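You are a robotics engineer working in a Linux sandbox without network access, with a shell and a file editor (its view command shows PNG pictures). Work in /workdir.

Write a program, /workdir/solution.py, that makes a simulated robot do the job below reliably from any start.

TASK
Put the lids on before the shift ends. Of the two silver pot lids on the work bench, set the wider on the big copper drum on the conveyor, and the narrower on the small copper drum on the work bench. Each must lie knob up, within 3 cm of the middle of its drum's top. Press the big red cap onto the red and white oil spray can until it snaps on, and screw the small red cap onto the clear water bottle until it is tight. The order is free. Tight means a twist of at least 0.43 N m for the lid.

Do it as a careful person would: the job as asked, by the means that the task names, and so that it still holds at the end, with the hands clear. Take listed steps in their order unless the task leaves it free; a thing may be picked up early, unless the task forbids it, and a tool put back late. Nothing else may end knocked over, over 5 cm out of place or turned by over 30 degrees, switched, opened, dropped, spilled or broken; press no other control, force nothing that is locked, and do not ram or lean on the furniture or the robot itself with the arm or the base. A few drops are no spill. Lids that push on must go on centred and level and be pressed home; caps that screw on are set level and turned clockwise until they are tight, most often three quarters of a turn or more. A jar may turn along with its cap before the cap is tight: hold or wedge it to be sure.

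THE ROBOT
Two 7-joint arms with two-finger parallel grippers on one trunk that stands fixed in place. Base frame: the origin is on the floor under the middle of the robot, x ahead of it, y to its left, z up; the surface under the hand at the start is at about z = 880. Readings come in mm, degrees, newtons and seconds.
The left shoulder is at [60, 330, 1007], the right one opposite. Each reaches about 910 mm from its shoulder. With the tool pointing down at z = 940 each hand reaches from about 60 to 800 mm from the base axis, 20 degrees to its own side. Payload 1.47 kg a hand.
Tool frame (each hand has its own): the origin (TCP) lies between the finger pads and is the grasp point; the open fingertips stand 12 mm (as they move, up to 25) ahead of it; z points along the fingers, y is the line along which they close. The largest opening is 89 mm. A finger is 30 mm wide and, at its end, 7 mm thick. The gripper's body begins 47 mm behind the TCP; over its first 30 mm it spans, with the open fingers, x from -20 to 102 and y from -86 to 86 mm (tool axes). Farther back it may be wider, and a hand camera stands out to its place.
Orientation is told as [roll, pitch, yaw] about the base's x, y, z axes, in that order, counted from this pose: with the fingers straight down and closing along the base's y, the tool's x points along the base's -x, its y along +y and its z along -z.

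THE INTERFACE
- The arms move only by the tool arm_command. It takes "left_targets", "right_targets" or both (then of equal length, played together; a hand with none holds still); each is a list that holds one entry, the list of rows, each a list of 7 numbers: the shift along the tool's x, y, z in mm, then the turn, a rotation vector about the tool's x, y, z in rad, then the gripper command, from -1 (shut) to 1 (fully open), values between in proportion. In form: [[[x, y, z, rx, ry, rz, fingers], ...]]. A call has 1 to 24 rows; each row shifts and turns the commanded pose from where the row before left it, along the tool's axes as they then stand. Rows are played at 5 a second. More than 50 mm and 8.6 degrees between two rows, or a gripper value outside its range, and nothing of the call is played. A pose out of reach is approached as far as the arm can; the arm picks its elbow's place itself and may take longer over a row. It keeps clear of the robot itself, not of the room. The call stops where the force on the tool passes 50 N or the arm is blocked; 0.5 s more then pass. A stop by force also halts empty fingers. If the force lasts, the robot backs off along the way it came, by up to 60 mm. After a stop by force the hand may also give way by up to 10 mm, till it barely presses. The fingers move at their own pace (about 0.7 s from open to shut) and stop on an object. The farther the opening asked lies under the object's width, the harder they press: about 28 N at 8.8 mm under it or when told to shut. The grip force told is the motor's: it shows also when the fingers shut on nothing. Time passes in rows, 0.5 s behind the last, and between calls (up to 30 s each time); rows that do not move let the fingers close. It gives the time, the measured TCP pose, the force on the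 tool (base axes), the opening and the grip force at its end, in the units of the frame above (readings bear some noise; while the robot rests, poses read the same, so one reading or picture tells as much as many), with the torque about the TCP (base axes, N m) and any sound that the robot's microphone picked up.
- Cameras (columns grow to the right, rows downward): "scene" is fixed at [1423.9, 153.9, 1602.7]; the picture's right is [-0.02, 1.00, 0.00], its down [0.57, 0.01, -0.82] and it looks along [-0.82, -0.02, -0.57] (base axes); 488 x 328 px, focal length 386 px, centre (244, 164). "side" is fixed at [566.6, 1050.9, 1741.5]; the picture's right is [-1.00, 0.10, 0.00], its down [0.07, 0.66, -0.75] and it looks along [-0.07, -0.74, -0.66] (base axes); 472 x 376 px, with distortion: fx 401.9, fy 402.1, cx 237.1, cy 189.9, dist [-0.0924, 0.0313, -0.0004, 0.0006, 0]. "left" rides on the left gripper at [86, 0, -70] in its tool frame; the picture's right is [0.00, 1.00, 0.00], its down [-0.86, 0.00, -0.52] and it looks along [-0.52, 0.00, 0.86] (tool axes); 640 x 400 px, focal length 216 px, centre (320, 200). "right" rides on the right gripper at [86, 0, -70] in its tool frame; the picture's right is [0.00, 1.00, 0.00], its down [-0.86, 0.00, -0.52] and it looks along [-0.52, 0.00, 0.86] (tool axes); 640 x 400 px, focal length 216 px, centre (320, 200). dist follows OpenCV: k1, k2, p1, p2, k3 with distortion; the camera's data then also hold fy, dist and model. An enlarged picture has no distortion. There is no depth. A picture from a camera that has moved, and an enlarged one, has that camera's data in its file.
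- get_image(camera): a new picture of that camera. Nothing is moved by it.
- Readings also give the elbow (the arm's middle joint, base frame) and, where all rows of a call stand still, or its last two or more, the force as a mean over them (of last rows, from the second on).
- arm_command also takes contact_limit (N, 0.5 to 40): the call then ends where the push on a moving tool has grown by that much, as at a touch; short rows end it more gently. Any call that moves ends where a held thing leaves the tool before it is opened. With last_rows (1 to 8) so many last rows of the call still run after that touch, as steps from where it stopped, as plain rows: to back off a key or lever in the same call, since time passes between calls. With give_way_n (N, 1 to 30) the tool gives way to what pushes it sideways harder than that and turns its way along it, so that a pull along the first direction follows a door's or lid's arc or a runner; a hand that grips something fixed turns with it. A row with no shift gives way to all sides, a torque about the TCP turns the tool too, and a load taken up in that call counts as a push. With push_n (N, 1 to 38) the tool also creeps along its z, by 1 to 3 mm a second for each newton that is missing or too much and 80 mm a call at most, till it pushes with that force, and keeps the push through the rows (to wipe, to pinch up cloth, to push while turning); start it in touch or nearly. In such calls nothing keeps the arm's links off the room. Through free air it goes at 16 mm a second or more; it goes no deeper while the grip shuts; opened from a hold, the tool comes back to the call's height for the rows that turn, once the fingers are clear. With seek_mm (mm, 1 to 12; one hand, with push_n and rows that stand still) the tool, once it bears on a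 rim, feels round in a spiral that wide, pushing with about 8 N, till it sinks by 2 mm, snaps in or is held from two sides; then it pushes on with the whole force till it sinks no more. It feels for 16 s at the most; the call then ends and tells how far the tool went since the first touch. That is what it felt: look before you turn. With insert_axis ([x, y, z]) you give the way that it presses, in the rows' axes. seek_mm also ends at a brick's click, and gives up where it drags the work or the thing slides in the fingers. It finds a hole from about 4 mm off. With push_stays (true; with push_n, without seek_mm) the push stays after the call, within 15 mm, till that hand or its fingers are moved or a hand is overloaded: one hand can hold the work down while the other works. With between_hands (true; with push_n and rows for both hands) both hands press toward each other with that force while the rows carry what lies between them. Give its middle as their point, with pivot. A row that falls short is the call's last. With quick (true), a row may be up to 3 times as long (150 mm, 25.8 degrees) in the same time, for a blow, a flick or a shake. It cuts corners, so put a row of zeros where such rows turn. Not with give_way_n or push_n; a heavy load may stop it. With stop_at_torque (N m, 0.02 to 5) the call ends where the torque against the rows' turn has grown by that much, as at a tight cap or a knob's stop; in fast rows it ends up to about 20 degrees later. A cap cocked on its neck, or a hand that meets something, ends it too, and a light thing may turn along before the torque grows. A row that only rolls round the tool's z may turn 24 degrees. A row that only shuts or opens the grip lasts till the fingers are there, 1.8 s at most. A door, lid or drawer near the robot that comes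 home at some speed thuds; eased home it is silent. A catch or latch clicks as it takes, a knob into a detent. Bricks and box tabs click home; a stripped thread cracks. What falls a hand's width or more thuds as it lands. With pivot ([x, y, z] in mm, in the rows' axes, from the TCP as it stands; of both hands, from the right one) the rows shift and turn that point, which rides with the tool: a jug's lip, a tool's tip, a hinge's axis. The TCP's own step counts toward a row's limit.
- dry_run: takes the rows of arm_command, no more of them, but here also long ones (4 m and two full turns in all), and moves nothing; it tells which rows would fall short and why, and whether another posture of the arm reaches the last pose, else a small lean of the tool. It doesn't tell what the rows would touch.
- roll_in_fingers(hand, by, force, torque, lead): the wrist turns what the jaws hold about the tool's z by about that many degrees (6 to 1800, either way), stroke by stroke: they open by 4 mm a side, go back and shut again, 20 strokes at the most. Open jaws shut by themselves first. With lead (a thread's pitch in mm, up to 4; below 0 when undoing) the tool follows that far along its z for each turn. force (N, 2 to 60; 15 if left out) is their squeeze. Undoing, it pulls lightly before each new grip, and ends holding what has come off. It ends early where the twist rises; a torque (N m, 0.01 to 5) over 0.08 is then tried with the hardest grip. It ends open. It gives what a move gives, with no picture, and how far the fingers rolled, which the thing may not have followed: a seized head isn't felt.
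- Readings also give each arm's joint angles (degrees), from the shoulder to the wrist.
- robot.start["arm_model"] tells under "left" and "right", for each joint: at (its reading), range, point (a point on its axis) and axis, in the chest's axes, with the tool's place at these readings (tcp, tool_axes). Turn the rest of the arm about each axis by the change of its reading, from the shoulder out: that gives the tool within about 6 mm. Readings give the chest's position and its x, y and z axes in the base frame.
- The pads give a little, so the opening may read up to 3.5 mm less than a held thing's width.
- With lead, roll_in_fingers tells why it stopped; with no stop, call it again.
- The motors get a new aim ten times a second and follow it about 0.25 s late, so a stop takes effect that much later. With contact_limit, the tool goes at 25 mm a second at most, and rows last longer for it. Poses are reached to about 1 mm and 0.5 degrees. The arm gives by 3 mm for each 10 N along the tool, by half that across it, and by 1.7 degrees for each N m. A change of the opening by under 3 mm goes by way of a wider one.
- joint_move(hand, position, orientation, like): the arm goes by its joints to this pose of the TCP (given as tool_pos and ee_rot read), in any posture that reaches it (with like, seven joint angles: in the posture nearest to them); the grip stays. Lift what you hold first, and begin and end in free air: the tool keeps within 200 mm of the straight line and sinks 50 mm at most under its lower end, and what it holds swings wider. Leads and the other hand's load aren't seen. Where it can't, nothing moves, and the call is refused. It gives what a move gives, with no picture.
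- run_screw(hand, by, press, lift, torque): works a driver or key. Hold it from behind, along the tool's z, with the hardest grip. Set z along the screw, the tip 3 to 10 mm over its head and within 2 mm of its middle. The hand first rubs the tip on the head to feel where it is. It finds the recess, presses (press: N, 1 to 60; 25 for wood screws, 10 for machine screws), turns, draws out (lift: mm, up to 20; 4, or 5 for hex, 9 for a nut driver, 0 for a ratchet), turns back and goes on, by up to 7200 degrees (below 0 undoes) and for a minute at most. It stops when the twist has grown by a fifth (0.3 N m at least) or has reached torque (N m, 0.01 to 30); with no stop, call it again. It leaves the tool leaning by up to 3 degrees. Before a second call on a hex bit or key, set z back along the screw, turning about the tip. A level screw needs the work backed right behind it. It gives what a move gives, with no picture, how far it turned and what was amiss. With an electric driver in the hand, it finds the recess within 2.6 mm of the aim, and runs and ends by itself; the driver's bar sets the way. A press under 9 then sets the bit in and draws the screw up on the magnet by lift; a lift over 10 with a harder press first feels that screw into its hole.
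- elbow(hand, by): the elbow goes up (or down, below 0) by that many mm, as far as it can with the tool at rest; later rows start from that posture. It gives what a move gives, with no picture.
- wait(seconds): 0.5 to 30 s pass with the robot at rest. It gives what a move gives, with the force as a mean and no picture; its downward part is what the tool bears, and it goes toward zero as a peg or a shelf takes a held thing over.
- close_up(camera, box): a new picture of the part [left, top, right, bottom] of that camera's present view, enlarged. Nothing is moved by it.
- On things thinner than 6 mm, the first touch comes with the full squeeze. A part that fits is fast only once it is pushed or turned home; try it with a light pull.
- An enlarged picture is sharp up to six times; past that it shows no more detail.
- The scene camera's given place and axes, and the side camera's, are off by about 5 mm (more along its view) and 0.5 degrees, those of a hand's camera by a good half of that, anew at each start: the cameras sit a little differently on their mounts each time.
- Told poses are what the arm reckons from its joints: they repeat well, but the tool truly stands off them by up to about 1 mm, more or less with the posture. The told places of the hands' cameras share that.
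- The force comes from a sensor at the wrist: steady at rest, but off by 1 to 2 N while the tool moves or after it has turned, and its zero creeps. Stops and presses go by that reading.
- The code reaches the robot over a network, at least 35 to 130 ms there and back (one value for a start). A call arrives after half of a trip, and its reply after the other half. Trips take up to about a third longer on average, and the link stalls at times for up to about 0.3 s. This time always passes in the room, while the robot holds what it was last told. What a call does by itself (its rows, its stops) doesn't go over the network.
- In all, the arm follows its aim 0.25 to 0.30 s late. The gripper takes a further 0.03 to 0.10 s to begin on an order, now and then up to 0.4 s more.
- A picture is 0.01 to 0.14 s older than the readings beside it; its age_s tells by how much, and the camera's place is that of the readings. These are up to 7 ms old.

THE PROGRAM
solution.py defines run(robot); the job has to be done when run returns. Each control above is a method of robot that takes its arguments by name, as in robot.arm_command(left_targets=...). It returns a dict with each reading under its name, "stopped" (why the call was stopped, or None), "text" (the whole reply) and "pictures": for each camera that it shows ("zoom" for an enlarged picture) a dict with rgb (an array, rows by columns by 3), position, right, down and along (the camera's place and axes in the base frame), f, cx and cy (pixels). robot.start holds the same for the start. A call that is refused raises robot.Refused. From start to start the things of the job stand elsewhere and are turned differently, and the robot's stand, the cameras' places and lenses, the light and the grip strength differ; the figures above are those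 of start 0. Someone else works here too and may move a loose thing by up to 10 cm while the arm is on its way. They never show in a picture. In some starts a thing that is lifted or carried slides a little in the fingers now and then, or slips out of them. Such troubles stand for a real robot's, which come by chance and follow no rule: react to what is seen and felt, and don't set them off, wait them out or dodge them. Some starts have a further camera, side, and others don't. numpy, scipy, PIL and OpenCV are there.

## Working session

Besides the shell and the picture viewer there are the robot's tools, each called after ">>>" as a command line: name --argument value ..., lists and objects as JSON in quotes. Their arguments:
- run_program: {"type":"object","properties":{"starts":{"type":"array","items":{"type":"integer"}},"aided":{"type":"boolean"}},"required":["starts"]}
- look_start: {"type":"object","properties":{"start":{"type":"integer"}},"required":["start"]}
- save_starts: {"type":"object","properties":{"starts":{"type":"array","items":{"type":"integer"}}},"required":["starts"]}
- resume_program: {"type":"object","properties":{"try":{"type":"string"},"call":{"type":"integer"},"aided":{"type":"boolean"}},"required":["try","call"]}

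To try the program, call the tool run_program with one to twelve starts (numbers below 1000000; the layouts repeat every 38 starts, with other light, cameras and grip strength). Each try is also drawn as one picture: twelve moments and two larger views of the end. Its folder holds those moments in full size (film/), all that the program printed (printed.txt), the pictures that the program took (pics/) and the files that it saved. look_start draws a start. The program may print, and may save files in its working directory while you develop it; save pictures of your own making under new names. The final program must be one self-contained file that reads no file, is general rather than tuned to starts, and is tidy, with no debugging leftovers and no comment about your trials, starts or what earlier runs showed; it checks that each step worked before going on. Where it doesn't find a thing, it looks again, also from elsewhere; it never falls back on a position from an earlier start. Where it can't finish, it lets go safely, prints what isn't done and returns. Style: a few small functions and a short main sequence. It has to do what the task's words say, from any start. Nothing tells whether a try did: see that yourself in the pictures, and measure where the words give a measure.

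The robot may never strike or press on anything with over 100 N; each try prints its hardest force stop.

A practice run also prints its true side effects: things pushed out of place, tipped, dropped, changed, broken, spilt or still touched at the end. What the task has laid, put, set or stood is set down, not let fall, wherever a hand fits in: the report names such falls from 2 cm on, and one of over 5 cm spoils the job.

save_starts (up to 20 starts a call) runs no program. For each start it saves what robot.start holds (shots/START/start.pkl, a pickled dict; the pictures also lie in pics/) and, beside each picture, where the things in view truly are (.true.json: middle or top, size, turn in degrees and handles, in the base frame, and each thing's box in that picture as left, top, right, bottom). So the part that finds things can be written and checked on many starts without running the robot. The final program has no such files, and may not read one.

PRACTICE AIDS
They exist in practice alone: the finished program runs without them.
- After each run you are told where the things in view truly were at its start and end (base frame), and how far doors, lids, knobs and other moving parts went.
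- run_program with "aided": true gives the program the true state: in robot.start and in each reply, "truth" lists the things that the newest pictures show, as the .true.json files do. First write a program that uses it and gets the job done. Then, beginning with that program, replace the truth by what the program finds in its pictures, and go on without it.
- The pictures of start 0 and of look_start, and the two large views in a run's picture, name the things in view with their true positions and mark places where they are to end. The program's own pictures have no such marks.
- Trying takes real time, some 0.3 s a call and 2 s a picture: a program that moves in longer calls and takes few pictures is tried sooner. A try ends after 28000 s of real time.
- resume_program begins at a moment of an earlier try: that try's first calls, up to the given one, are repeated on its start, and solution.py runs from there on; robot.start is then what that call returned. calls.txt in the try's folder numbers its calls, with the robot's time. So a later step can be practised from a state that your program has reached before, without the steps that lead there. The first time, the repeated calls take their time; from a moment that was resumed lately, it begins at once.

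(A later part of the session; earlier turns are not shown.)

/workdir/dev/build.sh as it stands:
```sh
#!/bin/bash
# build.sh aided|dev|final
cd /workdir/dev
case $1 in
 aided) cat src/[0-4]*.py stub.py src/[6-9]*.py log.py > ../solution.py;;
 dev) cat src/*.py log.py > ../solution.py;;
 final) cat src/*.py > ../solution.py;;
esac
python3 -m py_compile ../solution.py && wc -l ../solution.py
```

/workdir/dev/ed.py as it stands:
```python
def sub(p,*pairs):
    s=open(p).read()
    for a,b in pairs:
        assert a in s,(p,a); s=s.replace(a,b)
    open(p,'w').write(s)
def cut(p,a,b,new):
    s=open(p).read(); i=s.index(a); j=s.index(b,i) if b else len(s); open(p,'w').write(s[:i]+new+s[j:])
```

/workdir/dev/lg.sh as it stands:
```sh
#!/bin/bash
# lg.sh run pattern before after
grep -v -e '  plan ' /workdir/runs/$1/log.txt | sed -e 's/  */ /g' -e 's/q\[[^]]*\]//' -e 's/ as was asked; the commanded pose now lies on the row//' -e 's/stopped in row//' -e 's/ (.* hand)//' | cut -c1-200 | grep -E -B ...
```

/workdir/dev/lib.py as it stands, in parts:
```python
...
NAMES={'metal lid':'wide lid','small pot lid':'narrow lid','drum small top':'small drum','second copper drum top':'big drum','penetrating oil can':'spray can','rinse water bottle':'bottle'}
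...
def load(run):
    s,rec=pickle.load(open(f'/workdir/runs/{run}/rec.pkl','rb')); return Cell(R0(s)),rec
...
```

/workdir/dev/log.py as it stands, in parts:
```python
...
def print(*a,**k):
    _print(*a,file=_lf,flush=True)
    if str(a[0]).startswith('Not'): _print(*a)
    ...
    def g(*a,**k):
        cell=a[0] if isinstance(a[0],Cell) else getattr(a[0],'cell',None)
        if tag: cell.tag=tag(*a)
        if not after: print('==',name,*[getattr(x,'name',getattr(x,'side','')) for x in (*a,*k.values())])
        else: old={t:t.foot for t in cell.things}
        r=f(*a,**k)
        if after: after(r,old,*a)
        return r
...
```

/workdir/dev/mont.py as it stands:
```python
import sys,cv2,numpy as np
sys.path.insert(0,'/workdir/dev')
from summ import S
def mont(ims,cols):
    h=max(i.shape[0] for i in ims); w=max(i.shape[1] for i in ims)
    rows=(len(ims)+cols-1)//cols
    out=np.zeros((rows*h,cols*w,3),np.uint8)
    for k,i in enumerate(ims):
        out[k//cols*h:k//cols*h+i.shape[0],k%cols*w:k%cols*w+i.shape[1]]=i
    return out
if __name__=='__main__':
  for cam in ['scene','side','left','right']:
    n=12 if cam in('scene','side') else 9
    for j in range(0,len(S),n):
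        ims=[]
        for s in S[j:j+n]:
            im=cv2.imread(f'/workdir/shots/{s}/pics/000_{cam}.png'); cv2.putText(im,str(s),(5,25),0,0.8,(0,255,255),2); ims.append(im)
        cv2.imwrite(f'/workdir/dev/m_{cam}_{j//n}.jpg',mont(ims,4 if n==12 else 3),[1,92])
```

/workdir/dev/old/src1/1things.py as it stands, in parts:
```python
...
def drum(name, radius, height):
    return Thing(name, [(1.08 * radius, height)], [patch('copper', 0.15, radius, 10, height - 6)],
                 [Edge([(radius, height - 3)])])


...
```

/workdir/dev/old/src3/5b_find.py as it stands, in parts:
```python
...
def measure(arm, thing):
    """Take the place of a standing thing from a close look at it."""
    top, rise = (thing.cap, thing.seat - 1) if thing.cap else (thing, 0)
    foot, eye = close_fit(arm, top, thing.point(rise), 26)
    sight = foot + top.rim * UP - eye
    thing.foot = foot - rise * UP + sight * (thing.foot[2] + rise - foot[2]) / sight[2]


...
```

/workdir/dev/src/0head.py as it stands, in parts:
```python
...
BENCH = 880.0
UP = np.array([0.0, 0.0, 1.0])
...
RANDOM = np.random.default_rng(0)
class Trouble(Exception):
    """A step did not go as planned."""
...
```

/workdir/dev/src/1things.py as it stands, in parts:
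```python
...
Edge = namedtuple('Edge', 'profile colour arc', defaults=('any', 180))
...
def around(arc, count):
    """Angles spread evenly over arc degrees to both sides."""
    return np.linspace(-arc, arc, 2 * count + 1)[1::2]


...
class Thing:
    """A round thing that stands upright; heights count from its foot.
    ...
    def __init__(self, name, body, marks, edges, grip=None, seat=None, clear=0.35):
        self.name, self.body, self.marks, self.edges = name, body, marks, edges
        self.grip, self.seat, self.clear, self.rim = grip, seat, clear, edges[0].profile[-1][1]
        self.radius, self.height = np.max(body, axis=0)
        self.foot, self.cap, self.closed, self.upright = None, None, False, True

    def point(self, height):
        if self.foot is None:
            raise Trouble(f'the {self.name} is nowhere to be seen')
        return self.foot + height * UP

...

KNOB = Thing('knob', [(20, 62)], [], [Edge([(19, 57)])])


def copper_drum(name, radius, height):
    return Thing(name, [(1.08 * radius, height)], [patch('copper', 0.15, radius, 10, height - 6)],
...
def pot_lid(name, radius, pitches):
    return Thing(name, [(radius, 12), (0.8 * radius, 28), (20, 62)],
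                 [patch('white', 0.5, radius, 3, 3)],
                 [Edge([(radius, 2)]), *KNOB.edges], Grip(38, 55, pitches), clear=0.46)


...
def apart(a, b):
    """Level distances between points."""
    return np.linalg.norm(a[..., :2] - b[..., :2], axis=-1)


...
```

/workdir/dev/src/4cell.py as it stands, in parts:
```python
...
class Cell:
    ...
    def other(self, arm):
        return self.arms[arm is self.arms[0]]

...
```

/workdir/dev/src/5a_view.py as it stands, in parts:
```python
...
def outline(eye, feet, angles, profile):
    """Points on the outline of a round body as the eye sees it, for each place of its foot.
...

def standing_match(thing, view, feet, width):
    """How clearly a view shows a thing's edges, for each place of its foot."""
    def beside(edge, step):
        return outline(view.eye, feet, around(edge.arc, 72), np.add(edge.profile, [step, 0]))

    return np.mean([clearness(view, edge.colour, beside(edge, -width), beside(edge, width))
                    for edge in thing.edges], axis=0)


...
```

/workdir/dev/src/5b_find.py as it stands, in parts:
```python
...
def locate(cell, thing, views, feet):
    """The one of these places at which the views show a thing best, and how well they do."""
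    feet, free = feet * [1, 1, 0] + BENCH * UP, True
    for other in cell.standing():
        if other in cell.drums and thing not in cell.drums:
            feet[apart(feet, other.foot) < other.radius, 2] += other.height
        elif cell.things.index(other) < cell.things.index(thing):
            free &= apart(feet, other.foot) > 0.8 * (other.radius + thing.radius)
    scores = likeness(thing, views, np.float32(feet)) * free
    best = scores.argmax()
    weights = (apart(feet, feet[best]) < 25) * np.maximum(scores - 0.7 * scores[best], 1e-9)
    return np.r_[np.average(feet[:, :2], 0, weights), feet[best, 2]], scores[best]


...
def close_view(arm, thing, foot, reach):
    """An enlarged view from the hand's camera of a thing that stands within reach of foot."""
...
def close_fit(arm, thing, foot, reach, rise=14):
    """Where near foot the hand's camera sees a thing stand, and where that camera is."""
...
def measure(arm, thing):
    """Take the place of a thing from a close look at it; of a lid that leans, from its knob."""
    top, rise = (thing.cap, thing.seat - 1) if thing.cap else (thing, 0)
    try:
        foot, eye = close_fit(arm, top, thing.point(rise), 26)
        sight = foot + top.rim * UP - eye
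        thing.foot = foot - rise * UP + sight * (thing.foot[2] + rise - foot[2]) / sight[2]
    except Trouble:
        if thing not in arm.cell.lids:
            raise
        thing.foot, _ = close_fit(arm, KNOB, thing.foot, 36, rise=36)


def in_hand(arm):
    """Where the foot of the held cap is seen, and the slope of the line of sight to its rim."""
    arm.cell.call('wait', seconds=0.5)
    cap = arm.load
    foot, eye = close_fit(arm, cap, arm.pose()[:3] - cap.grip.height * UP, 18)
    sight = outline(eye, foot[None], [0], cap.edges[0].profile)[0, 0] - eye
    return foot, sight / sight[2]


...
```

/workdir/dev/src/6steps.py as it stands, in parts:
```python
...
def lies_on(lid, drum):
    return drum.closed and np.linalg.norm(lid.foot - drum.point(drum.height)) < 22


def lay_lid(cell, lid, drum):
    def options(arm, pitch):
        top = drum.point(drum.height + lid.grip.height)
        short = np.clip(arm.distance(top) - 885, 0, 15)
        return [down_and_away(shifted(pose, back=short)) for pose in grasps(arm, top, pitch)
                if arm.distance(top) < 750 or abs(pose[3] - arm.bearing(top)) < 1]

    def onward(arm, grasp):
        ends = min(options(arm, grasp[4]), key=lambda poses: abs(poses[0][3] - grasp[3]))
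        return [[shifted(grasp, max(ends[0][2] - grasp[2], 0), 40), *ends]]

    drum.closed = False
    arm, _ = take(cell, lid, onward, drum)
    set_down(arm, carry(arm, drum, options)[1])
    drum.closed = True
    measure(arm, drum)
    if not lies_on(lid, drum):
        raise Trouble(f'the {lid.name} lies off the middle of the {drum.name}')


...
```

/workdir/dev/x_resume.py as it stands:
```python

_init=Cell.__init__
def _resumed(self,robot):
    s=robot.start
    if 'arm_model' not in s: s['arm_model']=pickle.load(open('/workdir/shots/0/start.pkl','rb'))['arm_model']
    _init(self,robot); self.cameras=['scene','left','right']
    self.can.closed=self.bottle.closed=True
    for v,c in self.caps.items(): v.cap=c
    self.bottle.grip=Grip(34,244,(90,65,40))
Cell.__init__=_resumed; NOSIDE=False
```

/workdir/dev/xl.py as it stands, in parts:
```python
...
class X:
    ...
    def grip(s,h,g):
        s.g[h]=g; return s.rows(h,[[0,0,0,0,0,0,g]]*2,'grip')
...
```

```bash
cd /workdir/dev; cat > e1.py <<'E'
from ed import *
sub('src/1things.py',("""KNOB = Thing('knob', [(20, 62)], [], [Edge([(19, 57)])])


""",""),("*KNOB.edges]","Edge([(19, 57)])]"),
("self.foot, self.cap, self.closed, self.upright = None, None, False, True","self.foot, self.cap, self.lid, self.closed, self.upright = None, None, None, False, True"))
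sub('src/5a_view.py',('''def standing_match(thing, view, feet, width):
    """How clearly a view shows a thing's edges, for each place of its foot."""
    def beside(edge, step):
        return outline(view.eye, feet, around(edge.arc, 72), np.add(edge.profile, [step, 0]))
''','''def standing_match(thing, view, feet, width, leans=np.eye(3)):
    """How clearly a view shows a thing's edges, for each place of its foot and lean about it."""
    def beside(edge, step):
        points = outline(view.eye, feet, around(edge.arc, 72), np.add(edge.profile, [step, 0]))
        return feet[:, None] + (points - feet[:, None]) @ np.float32(leans)
'''))
sub('src/5b_find.py',("        thing.foot, _ = close_fit(arm, KNOB, thing.foot, 36, rise=36)\n","        measure_leaning(arm, thing)\n"),
("Take the place of a thing from a close look at it; of a lid that leans, from its knob.","Take the place of a standing thing from a close look at it."),
("def in_hand(arm):",'''def measure_leaning(arm, lid):
    """Take the place of a lid whose rim rests on something, as if it hung level from its knob."""
    view, guess = close_view(arm, lid, lid.foot, 50), np.r_[lid.foot[:2], BENCH, 0, 0, 0]
    for width in np.geomspace(10, 1, 12):
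        trials = RANDOM.normal(guess, width * np.array([2.5, 2.5, 1, 0.025, 0.025, 0]), (1500, 6))
        leans = Rotation.from_rotvec(trials[:, 3:]).as_matrix()
        feet = trials[:, :3] + np.outer(apart(leans[:, 2], UP), lid.radius * UP)
        scores = standing_match(lid, view, feet, width, leans)
        best = np.argsort(scores)[-10:]
        guess = trials[best].mean(0)
    if scores.max() < lid.clear:
        raise Trouble(f'the {lid.name} is not where it should be')
    lid.foot = (feet + lid.grip.height * (leans[:, 2] - UP))[best].mean(0)


def in_hand(arm):'''),
("""            feet[apart(feet, other.foot) < other.radius, 2] += other.height
""","""            beside = apart(feet, other.foot) > other.radius
            feet[~beside, 2] += other.height
            free &= beside | (other.lid in (None, thing))
"""))
sub('src/6steps.py',("return drum.closed and np","return drum.lid is lid and np"),("    drum.closed = False\n","    drum.lid = None\n"),("    drum.closed = True\n","    drum.lid = lid\n"))
E
python3 e1.py; cat > t_knob.py <<'E'
import lib
from lib import *
for run in ['024_start136','025_start136','026_start136','021_start126','021_start125']:
    c,rec=load(run)
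    I=[i for i,r in enumerate(rec) if r['zoom'] and r['tag'].endswith('lid') and 'fit' in r and r['fit'][3]<0.52]
    for i in I:
        r=rec[i]; v=view(c,r); t=next(t for t in c.things if r['tag'].endswith(t.name))
        lib.close_view=lambda *a:v
        tr=[x for x in r['truth'] if NAMES.get(x['name'])==t.name]; out=[]
        for k in range(3):
            t.foot=r['fit'][0]; t0=time.time()
            try: measure_leaning(None,t); out.append((t.point(55)-(tr[0]['handles'][0] if tr else 0)).round().astype(int).tolist())
            except Trouble: out.append('no')
        print(run,i,'%.2f'%r['fit'][3],out,tr and tr[0]['tilt'],round(time.time()-t0,1))
E
OMP_NUM_THREADS=1 python3 t_knob.py; grep -n "closed" mock.py | head
```

```text
024_start136 81 0.32 [[1, -5, -1], [1, -5, 2], [3, -6, -9]] 20 0.5
024_start136 108 0.33 [[1, -4, 1], [1, -5, 2], [3, -6, -9]] 20 0.5
024_start136 120 0.33 [[4, -6, -11], [2, -5, -2], [1, -5, 0]] 20 0.5
024_start136 132 0.32 [[1, -5, 2], [1, -5, 0], [1, -5, 0]] 20 0.5
024_start136 144 0.33 [[4, -6, -10], [3, -6, -10], [3, -6, -9]] 20 0.5
025_start136 11 0.32 [[3, -5, -9], [3, -5, -7], [3, -5, -12]] 20 0.5
025_start136 25 0.34 [[3, -5, -6], [6, -5, -20], [2, -5, -1]] 20 0.5
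025_start136 54 0.33 [[3, -5, -8], [6, -6, -19], [5, -6, -16]] 20 0.5
025_start136 68 0.33 [[5, -6, -15], [7, -6, -20], [3, -5, -4]] 20 0.5
025_start136 82 0.33 [[3, -5, -7], [1, -5, 1], [4, -6, -11]] 20 0.5
025_start136 96 0.36 [[4, -7, -10], [3, -7, -9], [2, -5, -5]] 20 0.5
025_start136 103 0.30 [[1, -5, 0], [2, -4, 0], 'no'] 20 0.5
026_start136 11 0.34 [[2, -4, -2], [6, -6, -20], [2, -4, -3]] 20 0.5
026_start136 18 0.32 [[1, -5, 2], [3, -5, -4], [3, -5, -4]] 20 0.5
026_start136 32 0.31 [[1, -4, 2], [1, -4, 2], [0, -5, 2]] 20 0.5
026_start136 61 0.32 [[4, -5, -9], [1, -4, 0], [4, -5, -8]] 20 0.5
026_start136 75 0.32 [[1, -5, 0], [0, -4, 0], [0, -5, 2]] 20 0.5
026_start136 110 0.50 ['no', 'no', 'no'] 20 0.5
026_start136 115 0.36 [[264, 30, 41], 'no', 'no'] 20 0.5
026_start136 134 0.47 [[-118, 386, 7], [-118, 390, -3], [-116, 391, -4]] 20 0.5
021_start126 99 0.27 [[0, -4, 1], [-1, -4, 1], [0, -4, 1]] 0 0.5
021_start125 247 0.47 ['no', 'no', 'no'] 141 0.5
021_start125 261 0.44 [[26, 462, 65], 'no', [27, 464, 65]] 141 0.5
021_start125 313 0.45 ['no', 'no', 'no'] 141 0.5
021_start125 327 0.44 ['no', 'no', [30, 466, 60]] 141 0.5
```

```bash
cd /workdir/dev; sed -i 's/np.geomspace(10, 1, 12)/np.geomspace(10, 0.8, 30)/; s/\[2.5, 2.5, 1, 0.025, 0.025, 0\]/[2, 2, 1.5, 0.025, 0.025, 0]/' src/5b_find.py; sed -i 's/clear=0.46/clear=0.5/' src/1things.py; OMP_NUM_THREADS=1 python3 t_knob.py | cut -d' ' -f2-
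```

```text
81 0.32 [[0, -4, 4], 'no', 'no'] 20 1.3
108 0.33 ['no', [0, -4, 3], 'no'] 20 1.4
120 0.33 ['no', 'no', 'no'] 20 1.4
132 0.32 ['no', 'no', 'no'] 20 1.5
144 0.33 ['no', [5, -6, -15], [5, -6, -15]] 20 1.4
11 0.32 ['no', 'no', 'no'] 20 1.4
25 0.34 ['no', 'no', 'no'] 20 1.3
54 0.33 ['no', 'no', 'no'] 20 1.4
68 0.33 ['no', 'no', 'no'] 20 1.3
82 0.33 ['no', 'no', 'no'] 20 1.3
96 0.36 ['no', 'no', 'no'] 20 1.4
103 0.30 ['no', 'no', 'no'] 20 1.4
11 0.34 ['no', 'no', 'no'] 20 1.3
18 0.32 ['no', 'no', 'no'] 20 1.4
32 0.31 ['no', 'no', 'no'] 20 1.3
61 0.32 ['no', 'no', 'no'] 20 1.3
75 0.32 ['no', 'no', 'no'] 20 1.3
110 0.50 ['no', 'no', 'no'] 20 1.3
115 0.36 ['no', 'no', 'no'] 20 1.4
134 0.47 ['no', 'no', 'no'] 20 1.3
99 0.27 [[0, -4, 1], [0, -4, 1], [-1, -4, 1]] 0 1.3
247 0.47 ['no', 'no', 'no'] 141 1.3
261 0.44 ['no', 'no', 'no'] 141 1.3
313 0.45 ['no', 'no', 'no'] 141 1.3
327 0.44 ['no', 'no', 'no'] 141 1.3
```

```bash
cd /workdir/dev; cat > t_knob2.py <<'E'
from lib import *
def ml(lid,view,foot,w0,w1,n,sp,N,k):
    guess=np.r_[foot[:2],BENCH,0,0,0]
    for width in np.geomspace(w0,w1,n):
        trials = RANDOM.normal(guess, width * np.array(sp), (N, 6))
        leans = Rotation.from_rotvec(trials[:, 3:]).as_matrix()
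        feet = trials[:, :3] + np.outer(apart(leans[:, 2], UP), lid.radius * UP)
        scores = standing_match(lid, view, feet, max(width,1.5), leans)
        best = np.argsort(scores)[-k:]
        guess = trials[best].mean(0)
    return (feet + lid.grip.height * (leans[:, 2]))[best].mean(0),scores.max(),guess
C=[]
for run in ['024_start136','025_start136','026_start136','021_start126','021_start125']:
    c,rec=load(run)
    for i,r in enumerate(rec):
        if r['zoom'] and r['tag'].endswith('lid') and 'fit' in r and r['fit'][3]<0.52:
            t=next(t for t in c.things if r['tag'].endswith(t.name)); tr=[x for x in r['truth'] if NAMES.get(x['name'])==t.name]
            C.append((t,view(c,r),r['fit'][0],np.array(tr[0]['handles'][0])))
for P in [(10,.5,20,[2,2,1.5,.025,.025,0],1500,10),(10,.5,20,[2,2,.6,.025,.025,0],1500,3),(6,.5,16,[3,3,.8,.04,.04,0],5000,3)]:
    print(P)
    print(' '.join('%.2f:%d,%d'%(s,np.linalg.norm(k-h),g[2]-880) for t,v,f,h in C for k,s,g in [ml(t,v,f,*P)]))
E
OMP_NUM_THREADS=1 python3 t_knob2.py
```

```text
(10, 0.5, 20, [2, 2, 1.5, 0.025, 0.025, 0], 1500, 10)
0.58:11,-12 0.52:38,-32 0.58:11,-12 0.57:10,-11 0.60:16,-18 0.58:22,-16 0.61:5,0 0.59:22,-16 0.60:22,-16 0.50:38,-31 0.50:36,-30 0.58:5,0 0.60:23,-16 0.58:19,-18 0.50:37,-36 0.53:37,-36 0.56:11,-11 0.58:370,45 0.49:267,9 0.56:402,14 0.70:3,-1 0.55:468,-2 0.54:471,-28 0.55:471,-27 0.55:469,-28
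(10, 0.5, 20, [2, 2, 0.6, 0.025, 0.025, 0], 1500, 3)
0.62:5,0 0.63:5,0 0.62:5,0 0.57:10,-10 0.60:4,-4 0.56:10,-8 0.61:5,0 0.59:22,-16 0.57:10,-8 0.61:5,-1 0.60:14,-17 0.58:4,0 0.60:22,-16 0.44:28,-23 0.60:5,0 0.57:12,-12 0.56:11,-11 0.43:375,9 0.50:270,-1 0.56:403,12 0.70:4,-1 0.53:468,4 0.56:462,13 0.55:467,-7 0.52:467,2
(6, 0.5, 16, [3, 3, 0.8, 0.04, 0.04, 0], 5000, 3)
0.62:5,0 0.63:4,0 0.62:5,0 0.57:9,-9 0.64:5,0 0.58:22,-16 0.57:10,-9 0.57:10,-10 0.60:5,0 0.61:5,0 0.59:21,-15 0.58:5,0 0.58:10,-10 0.58:20,-19 0.60:5,0 0.61:5,0 0.56:12,-12 0.50:361,11 0.50:270,1 0.57:409,-12 0.70:4,-1 0.53:468,4 0.55:468,0 0.55:467,-8 0.52:467,7
```

```bash
cd /workdir/dev; sed -i '/^for P in/,$d' t_knob2.py; cat >> t_knob2.py <<'E'
for P in [(10,1,16,[2,2,0,.025,.025,0],1500,5)]:
  for b in (0,6,-12):
    for t,v,f,h in C: v.eye=v.eye+b*v.axes[2]
    print(' '.join('%.2f:%d,%d'%(s,np.linalg.norm(k-h),(k-h)[2]) for t,v,f,h in C for k,s,g in [ml(t,v,f,*P)]))
E
OMP_NUM_THREADS=1 python3 t_knob2.py
```

```text
0.62:4,1 0.63:4,1 0.61:5,1 0.62:5,2 0.63:5,2 0.60:5,2 0.61:5,2 0.60:5,1 0.60:5,2 0.60:5,1 0.63:5,2 0.58:5,2 0.61:4,1 0.60:5,2 0.60:4,2 0.61:5,2 0.60:5,1 0.42:377,4 0.49:270,18 0.54:408,-3 0.69:4,2 0.55:469,77 0.51:468,64 0.55:468,74 0.54:466,77
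0.59:5,0 0.58:4,1 0.58:5,0 0.58:5,0 0.59:5,0 0.55:5,1 0.57:5,1 0.56:5,1 0.56:5,0 0.56:5,1 0.59:5,1 0.55:5,1 0.58:5,0 0.57:5,1 0.57:4,1 0.57:5,0 0.56:5,1 0.43:378,3 0.49:270,20 0.55:405,1 0.58:4,1 0.53:469,63 0.51:468,63 0.56:464,82 0.52:468,61
0.57:6,3 0.58:6,3 0.57:6,3 0.57:6,3 0.58:6,3 0.55:5,3 0.56:5,2 0.55:6,3 0.56:6,2 0.57:6,3 0.58:6,3 0.53:8,4 0.57:6,3 0.54:7,4 0.45:47,20 0.56:6,4 0.55:7,4 0.49:389,-8 0.49:268,19 0.53:406,0 0.67:4,4 0.55:467,74 0.54:468,79 0.55:469,73 0.54:462,83
```

```bash
cd /workdir/dev; cat > e1.py <<'E'
from ed import *
sub('src/5b_find.py',("np.geomspace(10, 0.8, 30)","np.geomspace(10, 1.4, 16)"),("[2, 2, 1.5, 0.025, 0.025, 0]","[2, 2, 0, 0.025, 0.025, 0]"),("[-10:]","[-5:]"),
("        if thing not in arm.cell.lids:\n","        if thing not in arm.cell.lids or thing.foot[2] > BENCH + 80:\n"))
sub('src/1things.py',("clear=0.5)","clear=0.47)"))
E
python3 e1.py;  OMP_NUM_THREADS=1 python3 t_knob.py | cut -d' ' -f2- | head -17 | tr '\n' ' '; ./build.sh dev; cat x_resume.py >> ../solution.py; grep -h "measure .* lid score" ../runs/0{16,17,18,19,20,21,24}*/log.txt | awk '{for(i=1;i<=NF;i++) if($i=="score") print $(i+1),$5,$NF}' | sort | head -20 | tr '\n' ';'
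```

```text
81 0.32 [[1, -4, 2], [0, -5, 2], [1, -4, 2]] 20 0.7 108 0.33 [[0, -5, 2], [0, -5, 2], [1, -5, 2]] 20 0.7 120 0.33 [[1, -5, 2], [1, -5, 2], [1, -5, 2]] 20 0.7 132 0.32 [[1, -5, 2], [0, -5, 2], [1, -5, 2]] 20 0.7 144 0.33 [[1, -5, 2], [1, -5, 2], [1, -5, 2]] 20 0.8 11 0.32 [[0, -5, 2], [0, -4, 2], [1, -5, 2]] 20 0.8 25 0.34 [[1, -5, 2], [0, -5, 2], [1, -5, 2]] 20 0.7 54 0.33 [[0, -5, 2], [0, -5, 2], [0, -5, 2]] 20 0.7 68 0.33 [[1, -5, 2], [1, -5, 2], [1, -5, 2]] 20 0.7 82 0.33 [[1, -5, 2], [1, -5, 1], [1, -5, 1]] 20 0.7 96 0.36 [[0, -5, 2], [0, -5, 2], [0, -5, 2]] 20 0.7 103 0.30 [[0, -4, 2], [1, -5, 2], [0, -4, 2]] 20 0.7 11 0.34 [[0, -5, 2], [1, -5, 2], [0, -5, 2]] 20 0.7 18 0.32 [[0, -5, 3], 'no', [0, -5, 3]] 20 0.6 32 0.31 [[0, -5, 2], [1, -5, 2], [0, -5, 2]] 20 0.7 61 0.32 [[1, -5, 2], [0, -5, 2], [0, -4, 2]] 20 0.7 75 0.32 [[0, -5, 2], [0, -5, 3], [1, -5, 2]] 20 0.7 1290 ../solution.py
0.27 narrow 0;0.32 wide 20;0.32 wide 20;0.33 wide 20;0.33 wide 20;0.33 wide 20;0.44 wide 141;0.44 wide 141;0.45 wide 141;0.47 wide 141;0.51 narrow 0;0.54 narrow 0;0.54 narrow 0;0.56 narrow 0;0.56 narrow 0;0.56 narrow 0;0.56 narrow 0;0.56 narrow 0;0.57 narrow 0;0.58 narrow 0;
```

>>> resume_program --try "024_start136" --call 182 --aided true

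```text
start 136: the program ran to its end; ended at 355 s after 96 calls; force stops 0; side effects: none; picture: runs/027_start136/film.png
truly, at the start (base frame, mm): metal lid middle [544.0, 160.0, 911.0], turned 6.0 degrees; second copper drum top top [935.0, 156.0, 1024.0], turned 53.0 degrees; small pot lid middle [318.0, 367.0, 911.0], turned 133.0 degrees; drum small top top [562.0, 474.0, 1000.0], turned -50.0 degrees; penetrating oil can middle [270.0, 139.0, 961.0], turned 118.0 degrees; rinse water bottle middle [366.0, -16.0, 1001.0], turned 98.0 degrees; lid middle [380.0, 130.0, 903.0], turned -90.0 degrees; lid middle [600.0, 20.0, 891.0], turned -90.0 degrees
truly, at the end (base frame, mm): metal lid middle [930.0, 163.0, 1055.0], turned -67.0 degrees; second copper drum top top [935.0, 156.0, 1024.0], turned 53.0 degrees; small pot lid middle [565.0, 473.0, 1031.0], turned 125.0 degrees; drum small top top [562.0, 474.0, 1000.0], turned -50.0 degrees; penetrating oil can middle [271.0, 140.0, 961.0], turned 118.0 degrees; rinse water bottle middle [364.0, -15.0, 1001.0], turned 98.0 degrees; small copper drum middle [562.0, 474.0, 940.0], turned -10.0 degrees; lid middle [271.0, 140.0, 1033.0], turned -56.0 degrees; lid middle [364.0, -15.0, 1115.0], turned -3.0 degrees
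```

```bash
cd /workdir/dev; sed -i 's/clear=0.47)/clear=0.45)/' src/1things.py; ./build.sh dev; time OMP_NUM_THREADS=1 timeout 560 python3 mock.py 0,3,6,11,17,20,30,34 md 1 2>&1 | tail -12 | cut -c1-200
```

```text
1290 ../solution.py
0/1 ok  309s cpu21 p128 [14, 6, 0, 0]  drop narrow lid move bottle t256 {'the narrow lid is not in the fingers.': 1}
3/1 ok  248s cpu16 p112 [13, 7, 0, 0]  move spray can t115 
6/1 ok  369s cpu38 p148 [2, 6, 0, 72]  drop small cap >can move spray can t296 >can {'the small cap is not in the fingers.': 1}
11/1 ok  364s cpu40 p144 [17, 8, 1, 0]  move narrow lid t73 drop small cap >tle >tle {'the small cap is not in the fingers.': 1}
17/1 ok  335s cpu30 p150 [10, 3, 0, 0] (8, 'left narrow lid t12') drop small cap move bottle t267 {'the small cap is not in the fingers.': 1}
20/1 ok  300s cpu24 p120 [6, 7, 0, 0]  drop narrow lid move bottle t261 {'the narrow lid is not in the fingers.': 1}
30/1 ok  319s cpu23 p120 [6, 4, 0, 0]  move narrow lid t169 drop wide lid {'the wide lid is not in the fingers.': 1}
34/1 ok  323s cpu25 p134 [22, 5, 0, 0]  drop big cap move bottle t293 {'the big cap is not in the fingers.': 1}
real	1m49.600s
user	2m47.250s
sys	0m48.525s
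```

>>> run_program --starts '[198,186,158,163,152,153,154,155,156,159,161,162]' --aided true

```text
start 198: the program ran to its end; ended at 424 s after 316 calls; force stops 0; side effects: none; picture: runs/028_start198/film.png
truly, at the start (base frame, mm): metal lid middle [535.0, 24.0, 911.0], turned 49.0 degrees; second copper drum top top [868.0, -107.0, 1024.0], turned 87.0 degrees; small pot lid middle [320.0, 246.0, 911.0], turned 93.0 degrees; drum small top top [542.0, 295.0, 1000.0], turned -33.0 degrees; penetrating oil can middle [211.0, 51.0, 961.0], turned -77.0 degrees; rinse water bottle middle [176.0, -343.0, 1003.0], turned -77.0 degrees; small copper drum middle [542.0, 295.0, 940.0], turned 7.0 degrees; lid middle [330.0, -70.0, 903.0], turned -90.0 degrees; lid middle [550.0, -180.0, 891.0], turned -90.0 degrees
truly, at the end (base frame, mm): metal lid middle [866.0, -105.0, 1055.0], turned -32.0 degrees; second copper drum top top [868.0, -107.0, 1024.0], turned 87.0 degrees; small pot lid middle [540.0, 297.0, 1031.0], turned 89.0 degrees; drum small top top [542.0, 295.0, 1000.0], turned -33.0 degrees; penetrating oil can middle [209.0, 50.0, 961.0], turned -77.0 degrees; rinse water bottle middle [196.0, -375.0, 1001.0], turned -74.0 degrees; lid middle [196.0, -375.0, 1115.0], turned -34.0 degrees; small copper drum middle [542.0, 295.0, 940.0], turned 7.0 degrees; sanding block middle [520.0, 520.0, 895.0], turned -10.0 degrees; bolt middle [438.0, 600.0, 889.0], turned -90.0 degrees

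start 186: the program ran to its end; ended at 294 s after 233 calls; force stops 0; side effects: none; picture: runs/028_start186/film.png
truly, at the start (base frame, mm): metal lid middle [633.0, 330.0, 911.0], turned -90.0 degrees; second copper drum top top [933.0, 118.0, 1024.0], turned 124.0 degrees; small pot lid middle [291.0, 720.0, 911.0], turned 60.0 degrees; drum small top top [610.0, 600.0, 1000.0], turned -130.0 degrees; penetrating oil can middle [482.0, 416.0, 961.0], turned 165.0 degrees; rinse water bottle middle [382.0, 72.0, 1001.0], turned 175.0 degrees; lid middle [380.0, 230.0, 903.0], turned -90.0 degrees; lid middle [600.0, 120.0, 891.0], turned -90.0 degrees
truly, at the end (base frame, mm): metal lid middle [923.0, 120.0, 1055.0], turned 176.0 degrees; second copper drum top top [933.0, 118.0, 1024.0], turned 124.0 degrees; small pot lid middle [603.0, 599.0, 1031.0], turned 89.0 degrees; drum small top top [610.0, 600.0, 1000.0], turned -130.0 degrees; penetrating oil can middle [481.0, 415.0, 961.0], turned 165.0 degrees; rinse water bottle middle [381.0, 73.0, 1001.0], turned 175.0 degrees; lid middle [481.0, 415.0, 1033.0], turned -106.0 degrees; lid middle [381.0, 73.0, 1116.0], turned 0.0 degrees; small copper drum middle [610.0, 600.0, 940.0], turned -90.0 degrees

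start 158: the program ran to its end; ended at 322 s after 251 calls; force stops 0; side effects: none; picture: runs/028_start158/film.png
truly, at the start (base frame, mm): metal lid middle [591.0, 25.0, 911.0], turned 148.0 degrees; second copper drum top top [918.0, -128.0, 1024.0], turned -154.0 degrees; small pot lid middle [319.0, 99.0, 911.0], turned 115.0 degrees; drum small top top [610.0, 300.0, 1000.0], turned -130.0 degrees; penetrating oil can middle [368.0, -174.0, 961.0], turned 160.0 degrees; rinse water bottle middle [259.0, -96.0, 1001.0], turned 123.0 degrees; lid middle [380.0, -70.0, 903.0], turned -90.0 degrees; lid middle [600.0, -180.0, 891.0], turned -90.0 degrees
truly, at the end (base frame, mm): metal lid middle [926.0, -131.0, 1055.0], turned -162.0 degrees; second copper drum top top [918.0, -128.0, 1024.0], turned -154.0 degrees; small pot lid middle [615.0, 297.0, 1031.0], turned 139.0 degrees; drum small top top [610.0, 300.0, 1000.0], turned -130.0 degrees; penetrating oil can middle [368.0, -174.0, 961.0], turned 160.0 degrees; rinse water bottle middle [254.0, -99.0, 1001.0], turned 121.0 degrees; lid middle [368.0, -174.0, 1033.0], turned -98.0 degrees; lid middle [254.0, -99.0, 1115.0], turned -75.0 degrees; small copper drum middle [610.0, 300.0, 940.0], turned -90.0 degrees; sanding block middle [570.0, 520.0, 895.0], turned -10.0 degrees; bolt middle [488.0, 600.0, 889.0], turned -90.0 degrees

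start 163: the program ran to its end; ended at 445 s after 307 calls; force stops 0; side effects: none; picture: runs/028_start163/film.png
truly, at the start (base frame, mm): metal lid middle [583.0, 30.0, 911.0], turned -90.0 degrees; second copper drum top top [922.0, -89.0, 1024.0], turned 135.0 degrees; small pot lid middle [263.0, 273.0, 911.0], turned 42.0 degrees; drum small top top [543.0, 269.0, 1000.0], turned -59.0 degrees; penetrating oil can middle [421.0, -29.0, 961.0], turned 55.0 degrees; rinse water bottle middle [242.0, -255.0, 1001.0], turned -59.0 degrees; small copper drum middle [543.0, 269.0, 940.0], turned -19.0 degrees; lid middle [330.0, -70.0, 903.0], turned -90.0 degrees; lid middle [550.0, -180.0, 891.0], turned -90.0 degrees
truly, at the end (base frame, mm): metal lid middle [915.0, -89.0, 1055.0], turned -168.0 degrees; second copper drum top top [922.0, -89.0, 1024.0], turned 135.0 degrees; small pot lid middle [543.0, 277.0, 1031.0], turned 20.0 degrees; drum small top top [543.0, 269.0, 1000.0], turned -59.0 degrees; penetrating oil can middle [422.0, -27.0, 961.0], turned 55.0 degrees; rinse water bottle middle [246.0, -255.0, 1001.0], turned -59.0 degrees; lid middle [246.0, -255.0, 1116.0], turned -21.0 degrees; small copper drum middle [543.0, 269.0, 940.0], turned -19.0 degrees; sanding block middle [520.0, 520.0, 895.0], turned -10.0 degrees; bolt middle [438.0, 600.0, 889.0], turned -90.0 degrees

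start 152: the program ran to its end; ended at 304 s after 242 calls; force stops 0; side effects: none; picture: runs/028_start152/film.png
truly, at the start (base frame, mm): metal lid middle [587.0, 201.0, 911.0], turned -81.0 degrees; second copper drum top top [895.0, 4.0, 1024.0], turned -127.0 degrees; small pot lid middle [247.0, 512.0, 911.0], turned 134.0 degrees; drum small top top [560.0, 450.0, 1000.0], turned -130.0 degrees; penetrating oil can middle [421.0, 53.0, 961.0], turned -5.0 degrees; rinse water bottle middle [410.0, -113.0, 1001.0], turned 39.0 degrees; lid middle [330.0, 80.0, 903.0], turned -90.0 degrees; small copper drum middle [560.0, 450.0, 940.0], turned -90.0 degrees; lid middle [550.0, -30.0, 891.0], turned -90.0 degrees
truly, at the end (base frame, mm): metal lid middle [884.0, 10.0, 1055.0], turned -108.0 degrees; second copper drum top top [895.0, 4.0, 1024.0], turned -127.0 degrees; small pot lid middle [558.0, 456.0, 1031.0], turned 132.0 degrees; drum small top top [560.0, 450.0, 1000.0], turned -130.0 degrees; penetrating oil can middle [420.0, 53.0, 961.0], turned -5.0 degrees; rinse water bottle middle [413.0, -109.0, 1001.0], turned 39.0 degrees; lid middle [413.0, -109.0, 1116.0], turned -39.0 degrees; small copper drum middle [560.0, 450.0, 940.0], turned -90.0 degrees

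start 153: the program ran to its end; ended at 458 s after 362 calls; force stops 0; side effects: none; picture: runs/028_start153/film.png
truly, at the start (base frame, mm): metal lid middle [633.0, 80.0, 911.0], turned -90.0 degrees; second copper drum top top [922.0, 166.0, 1024.0], turned -168.0 degrees; small pot lid middle [310.0, 305.0, 911.0], turned 88.0 degrees; drum small top top [565.0, 301.0, 1000.0], turned -126.0 degrees; penetrating oil can middle [396.0, 117.0, 961.0], turned 119.0 degrees; rinse water bottle middle [415.0, -224.0, 1001.0], turned -36.0 degrees; small copper drum middle [565.0, 301.0, 940.0], turned -86.0 degrees; lid middle [380.0, -20.0, 903.0], turned -90.0 degrees
truly, at the end (base frame, mm): metal lid middle [927.0, 169.0, 1055.0], turned -150.0 degrees; second copper drum top top [922.0, 166.0, 1024.0], turned -168.0 degrees; small pot lid middle [565.0, 307.0, 1031.0], turned 68.0 degrees; drum small top top [565.0, 301.0, 1000.0], turned -126.0 degrees; penetrating oil can middle [396.0, 117.0, 961.0], turned 119.0 degrees; rinse water bottle middle [412.0, -223.0, 1001.0], turned -41.0 degrees; lid middle [412.0, -223.0, 1116.0], turned -23.0 degrees; small copper drum middle [565.0, 301.0, 940.0], turned -86.0 degrees; lid middle [396.0, 117.0, 1033.0], turned -7.0 degrees
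Not done: lay the wide lid on the big drum.

start 154: the program ran to its end; ended at 285 s after 217 calls; force stops 0; side effects: none; picture: runs/028_start154/film.png
truly, at the start (base frame, mm): metal lid middle [604.0, -40.0, 911.0], turned 169.0 degrees; second copper drum top top [930.0, -160.0, 1024.0], turned 69.0 degrees; small pot lid middle [330.0, 288.0, 911.0], turned -68.0 degrees; drum small top top [568.0, 248.0, 1000.0], turned 45.0 degrees; penetrating oil can middle [339.0, -17.0, 961.0], turned -175.0 degrees; rinse water bottle middle [412.0, -323.0, 1001.0], turned -127.0 degrees; small copper drum middle [568.0, 248.0, 940.0], turned 85.0 degrees; lid middle [600.0, -230.0, 891.0], turned -90.0 degrees; lid middle [380.0, -120.0, 903.0], turned -90.0 degrees
truly, at the end (base frame, mm): metal lid middle [925.0, -160.0, 1055.0], turned 72.0 degrees; second copper drum top top [930.0, -160.0, 1024.0], turned 69.0 degrees; small pot lid middle [569.0, 248.0, 1031.0], turned -113.0 degrees; drum small top top [568.0, 248.0, 1000.0], turned 45.0 degrees; penetrating oil can middle [339.0, -17.0, 961.0], turned -174.0 degrees; rinse water bottle middle [411.0, -323.0, 1001.0], turned -127.0 degrees; lid middle [411.0, -323.0, 1116.0], turned -16.0 degrees; small copper drum middle [568.0, 248.0, 940.0], turned 85.0 degrees; bolt middle [488.0, 550.0, 889.0], turned -90.0 degrees; sanding block middle [570.0, 470.0, 895.0], turned -10.0 degrees

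start 155: the program ran to its end; ended at 300 s after 220 calls; force stops 0; side effects: none; picture: runs/028_start155/film.png
truly, at the start (base frame, mm): metal lid middle [630.0, -36.0, 911.0], turned -90.0 degrees; second copper drum top top [939.0, -163.0, 1024.0], turned 38.0 degrees; small pot lid middle [354.0, 271.0, 911.0], turned -163.0 degrees; drum small top top [610.0, 200.0, 1000.0], turned -130.0 degrees; penetrating oil can middle [268.0, 43.0, 961.0], turned 153.0 degrees; rinse water bottle middle [409.0, -355.0, 1001.0], turned -101.0 degrees; small copper drum middle [610.0, 200.0, 940.0], turned -90.0 degrees; lid middle [380.0, -170.0, 903.0], turned -90.0 degrees
truly, at the end (base frame, mm): metal lid middle [926.0, -163.0, 1055.0], turned -136.0 degrees; second copper drum top top [939.0, -163.0, 1024.0], turned 38.0 degrees; small pot lid middle [613.0, 202.0, 1031.0], turned 149.0 degrees; drum small top top [610.0, 200.0, 1000.0], turned -130.0 degrees; penetrating oil can middle [268.0, 42.0, 961.0], turned 153.0 degrees; rinse water bottle middle [405.0, -360.0, 1001.0], turned -103.0 degrees; lid middle [405.0, -360.0, 1115.0], turned -12.0 degrees; bolt middle [488.0, 500.0, 889.0], turned -90.0 degrees; sanding block middle [570.0, 420.0, 895.0], turned -10.0 degrees; bolt middle [488.0, 590.0, 889.0], turned -83.0 degrees

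start 156: the program ran to its end; ended at 374 s after 254 calls; force stops 0; side effects: none; picture: runs/028_start156/film.png
truly, at the start (base frame, mm): metal lid middle [633.0, -70.0, 911.0], turned -90.0 degrees; second copper drum top top [953.0, -244.0, 1024.0], turned -60.0 degrees; small pot lid middle [333.0, 163.0, 911.0], turned -31.0 degrees; drum small top top [610.0, 200.0, 1000.0], turned -130.0 degrees; penetrating oil can middle [348.0, -26.0, 961.0], turned 146.0 degrees; rinse water bottle middle [478.0, -262.0, 1001.0], turned 92.0 degrees; lid middle [380.0, -170.0, 903.0], turned -90.0 degrees
truly, at the end (base frame, mm): metal lid middle [939.0, -253.0, 1055.0], turned -39.0 degrees; second copper drum top top [953.0, -244.0, 1024.0], turned -60.0 degrees; small pot lid middle [614.0, 196.0, 1031.0], turned -5.0 degrees; drum small top top [610.0, 200.0, 1000.0], turned -130.0 degrees; penetrating oil can middle [348.0, -28.0, 961.0], turned 146.0 degrees; rinse water bottle middle [476.0, -263.0, 1001.0], turned 91.0 degrees; lid middle [476.0, -263.0, 1116.0], turned 20.0 degrees; bolt middle [488.0, 500.0, 889.0], turned -90.0 degrees; sanding block middle [570.0, 420.0, 895.0], turned -10.0 degrees; bolt middle [488.0, 590.0, 889.0], turned -83.0 degrees

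start 159: the program ran to its end; ended at 639 s after 495 calls; force stops 0; side effects: lid small is still touched; picture: runs/028_start159/film.png
truly, at the start (base frame, mm): metal lid middle [500.0, -17.0, 911.0], turned 128.0 degrees; second copper drum top top [921.0, -142.0, 1024.0], turned 124.0 degrees; small pot lid middle [247.0, 124.0, 911.0], turned 150.0 degrees; drum small top top [498.0, 250.0, 1000.0], turned -38.0 degrees; penetrating oil can middle [213.0, -39.0, 961.0], turned -56.0 degrees; rinse water bottle middle [211.0, -198.0, 1001.0], turned 142.0 degrees; lid middle [330.0, -120.0, 903.0], turned -90.0 degrees; small copper drum middle [498.0, 250.0, 940.0], turned 2.0 degrees; lid middle [550.0, -230.0, 891.0], turned -90.0 degrees
truly, at the end (base frame, mm): metal lid middle [922.0, -140.0, 1055.0], turned -175.0 degrees; second copper drum top top [921.0, -142.0, 1024.0], turned 124.0 degrees; small pot lid middle [5.0, 166.0, 774.0], turned 11.0 degrees; drum small top top [498.0, 250.0, 1000.0], turned -38.0 degrees; penetrating oil can middle [213.0, -38.0, 961.0], turned -56.0 degrees; rinse water bottle middle [210.0, -197.0, 1001.0], turned 143.0 degrees; lid middle [210.0, -197.0, 1115.0], turned -2.0 degrees; small copper drum middle [498.0, 250.0, 940.0], turned 2.0 degrees; sanding block middle [520.0, 470.0, 895.0], turned -10.0 degrees; bolt middle [438.0, 550.0, 889.0], turned -90.0 degrees
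Not done: lay the narrow lid on the small drum.

start 161: the program ran to its end; ended at 299 s after 220 calls; force stops 0; side effects: none; picture: runs/028_start161/film.png
truly, at the start (base frame, mm): metal lid middle [664.0, 84.0, 911.0], turned 93.0 degrees; second copper drum top top [922.0, 224.0, 1024.0], turned 79.0 degrees; small pot lid middle [349.0, 463.0, 911.0], turned 94.0 degrees; drum small top top [633.0, 322.0, 1000.0], turned 45.0 degrees; penetrating oil can middle [379.0, -122.0, 961.0], turned -149.0 degrees; rinse water bottle middle [491.0, -332.0, 1001.0], turned -129.0 degrees; lid middle [430.0, -20.0, 903.0], turned -90.0 degrees; small copper drum middle [633.0, 322.0, 940.0], turned 85.0 degrees; lid middle [650.0, -130.0, 891.0], turned -90.0 degrees
truly, at the end (base frame, mm): metal lid middle [931.0, 226.0, 1055.0], turned 68.0 degrees; second copper drum top top [922.0, 224.0, 1024.0], turned 79.0 degrees; small pot lid middle [635.0, 324.0, 1031.0], turned 38.0 degrees; drum small top top [633.0, 322.0, 1000.0], turned 45.0 degrees; penetrating oil can middle [378.0, -119.0, 961.0], turned -149.0 degrees; rinse water bottle middle [494.0, -335.0, 1001.0], turned -131.0 degrees; lid middle [494.0, -335.0, 1116.0], turned -18.0 degrees; lid middle [378.0, -119.0, 1033.0], turned -146.0 degrees; small copper drum middle [633.0, 322.0, 940.0], turned 85.0 degrees

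start 162: the program ran to its end; ended at 305 s after 234 calls; force stops 0; side effects: none; picture: runs/028_start162/film.png
truly, at the start (base frame, mm): metal lid middle [515.0, 117.0, 911.0], turned -95.0 degrees; second copper drum top top [878.0, -32.0, 1024.0], turned -54.0 degrees; small pot lid middle [282.0, 475.0, 911.0], turned -53.0 degrees; drum small top top [509.0, 348.0, 1000.0], turned 141.0 degrees; penetrating oil can middle [224.0, 113.0, 961.0], turned 145.0 degrees; rinse water bottle middle [270.0, -153.0, 1001.0], turned -71.0 degrees; lid middle [330.0, -20.0, 903.0], turned -90.0 degrees; small copper drum middle [509.0, 348.0, 940.0], turned -179.0 degrees; lid middle [550.0, -130.0, 891.0], turned -90.0 degrees
truly, at the end (base frame, mm): metal lid middle [867.0, -33.0, 1055.0], turned 176.0 degrees; second copper drum top top [878.0, -32.0, 1024.0], turned -54.0 degrees; small pot lid middle [502.0, 350.0, 1031.0], turned -54.0 degrees; drum small top top [509.0, 348.0, 1000.0], turned 141.0 degrees; penetrating oil can middle [222.0, 115.0, 961.0], turned 145.0 degrees; rinse water bottle middle [268.0, -152.0, 1001.0], turned -75.0 degrees; lid middle [268.0, -152.0, 1115.0], turned 0.0 degrees; small copper drum middle [509.0, 348.0, 940.0], turned -179.0 degrees; lid middle [222.0, 115.0, 1033.0], turned -92.0 degrees; sanding block middle [520.0, 570.0, 895.0], turned -10.0 degrees
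```

```bash
cd /workdir/dev; ./lg.sh 028_start159 "== lay_lid narrow" 0 24 | cut -c1-170 | head -30; echo; ./lg.sh 028_start153 "fit @.*(lid|drum)|Looking|measure .*(lid|drum)|==|MOVED" | grep -v '^--' | cut -c1-170 | head -32
```

```text
== lay_lid narrow lid small drum
 #232 [320] arm l [ 234.4 243.4 1166.5 -29.9 55.7] F[-0.1 -0.1 -0.3] Mz0.02 gap 88.9  
 #233 [324] arm l [ 245.3 125.3 1010.2 -138. 90.1] F[-0.7 0.3 0.7] Mz0.01 gap 88.9  
 survey @104 big drum:0 small drum:1 wide lid:1 narrow lid:3 bottle:6 spray can:6
 fit @105 left measure narrow lid score 0.62 raw err [-6.2 -0.5 -0.6] tilt 0
 measure narrow lid [252.1 128. 880. ] err [5.1 4. 0. ]
 #240 [327] arm l [ 252.1 128.5 1009.6 -137.8 90.1] F[-0.1 0.1 0.2] Mz0.0 gap 88.9  
 #241 [328] arm l [ 252. 127.9 984.9 -138.3 90.1] F[-0.2 0.1 0.3] Mz0.0 gap 88.9  
 #242 [330] arm l [ 251.9 127.5 935.4 -137.8 89.8] F[-0.2 0.2 -0.2] Mz0.0 gap 88.9  4 
 #243 [332] arm l [ 251.8 127.5 935.4 -137.9 89.8] F[-0.3 0.2 0.1] Mz-0.04 gap 37.6  
 #244 [333] arm l [ 251.8 128.3 994.8 -137.9 89.9] F[-0.1 0. -2.8] Mz0.0 gap 37.6  
 #245 [334] arm l [ 251.9 127.5 1010.2 -138.4 90.3] F[ 0.4 0.4 -2.7] Mz0.0 gap 37.6  
 #246 [336] arm l [ 252.4 127.7 1019.3 -138.4 90.2] F[ 0.1 0.8 -2.5] Mz-0.01 gap 37.6  
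 #247 [337] arm l [ 301.7 142. 1091.7 -108.6 89.9] F[-0.3 -0.2 -0.5] Mz0.0 gap 1.9  
Looking again, as the narrow lid is not in the fingers.
 #248 [339] arm l [ 301.6 142.1 1091.7 -108.6 89.9] F[-0. 0.2 -0.1] Mz0.0 gap 88.9  
 #249 [340] arm l [ 301.7 141.1 1140.9 -108.6 89.9] F[ 0. 0.1 -0.3] Mz0.0 gap 88.9  
 #250 [341] arm l [ 301.9 142.2 1167. -108.7 90.2] F[-0.3 0.5 -0.2] Mz-0.01 gap 88.9  
 #251 [345] arm l [ 333.4 298.4 1226.7 -4.3 84.1] F[ 0.2 0.2 -0.8] Mz0.0 gap 88.9  
 #252 [349] arm l [ 380. 430.7 1280.5 95.1 89.9] F[ 0.1 0.3 -0.5] Mz0.0 gap 88.9  
 #253 [350] joi l [ 379.9 430.2 1280.1 94.9 89.9] F[ 0.3 0.4 -0.4] Mz0.0 gap 88.9  
 #254 [354] arm l [ 370.5 275.1 1280.2 12.6 89.9] F[ 0.1 0.4 -0.2] Mz0.0 gap 88.9  
 #255 [357] arm l [ 359.2 120.2 1280.4 -70.3 90. ] F[-0.4 0.2 -0.3] Mz0.01 gap 88.9  
 TRULY shifted narrow lid [247. 124. 880.] [5.0, 166.0, 774.0] tilt 132
 #257 [360] arm l [ 350.6 284.6 1286.6 14.2 84.3] F[-0.1 0.3 -0.3] Mz0.0 gap 88.9  
--
== lay_lid narrow lid small drum
 #308 [426] arm l [ 341.1 286. 1144.5 88.7 89.9] F[ 0.2 0. -0.3] Mz0.0 gap 88.9  
 #309 [428] arm l [ 301.1 141.8 1009.9 82. 89.7] F[ 0. 0.3 -0.3] Mz0.01 gap 88.9  
 survey @134 big drum:0 small drum:1 wide lid:1 narrow lid:352 TILT132 bottle:6 spray can:6 UNSEEN narrow lid

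== close_can 
== close_bottle 
== hold_bottle 
== screw_cap right bottle
== lay_lid wide lid big drum
 fit @75 left measure wide lid score 0.65 raw err [ 1.6 0.3 -6.7] tilt 0
 measure wide lid [630.8 77.1 880. ] err [-2.2 -2.9 0. ]
 fit @81 left measure wide lid score 0.70 raw err [ 1.7 1.2 -6.8] tilt 0
 measure wide lid [ 923.3 168.5 1024. ] err [-3.7 -0.5 0. ]
 fit @83 left measure big drum score 0.53 raw err [ 0.5 1.5 -8.6] tilt 0
 measure big drum [915.9 165.5 880. ] err [-6.1 -0.5 0. ]
== lay_lid narrow lid small drum
 fit @93 left measure narrow lid score 0.60 raw err [ 0.1 0.5 -7.2] tilt 0
 measure narrow lid [312.5 302.8 880. ] err [ 2.5 -2.2 0. ]
Looking again, as the narrow lid is not in the fingers.
 survey @102 big drum:6 small drum:3 wide lid:24 narrow lid:4 bottle:3 spray can:2 MOVED wide lid [25.5 -8.6 0. ]
== lay_lid wide lid big drum
Looking again, as there is no clear way for the hand.
== lay_lid narrow lid small drum
 fit @115 left measure narrow lid score 0.61 raw err [ 0.1 0.4 -7.3] tilt 0
 measure narrow lid [316.4 304. 880. ] err [ 2.4 -2. 0. ]
 fit @121 left measure narrow lid score 0.59 raw err [-0.5 0.6 -6.6] tilt 0
 measure narrow lid [ 566.3 303.8 1000. ] err [ 1.3 -3.2 0. ]
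 fit @123 left measure small drum score 0.55 raw err [ 2.2 0.9 -6.1] tilt 0
 measure small drum [566.1 300.6 880. ] err [ 1.1 -0.4 0. ]
== lay_lid wide lid big drum
Looking again, as there is no clear way for the hand.
== lay_lid wide lid big drum
Looking again, as there is no clear way for the hand.
== lay_lid wide lid big drum
Looking again, as there is no clear way for the hand.
== lay_lid wide lid big drum
```

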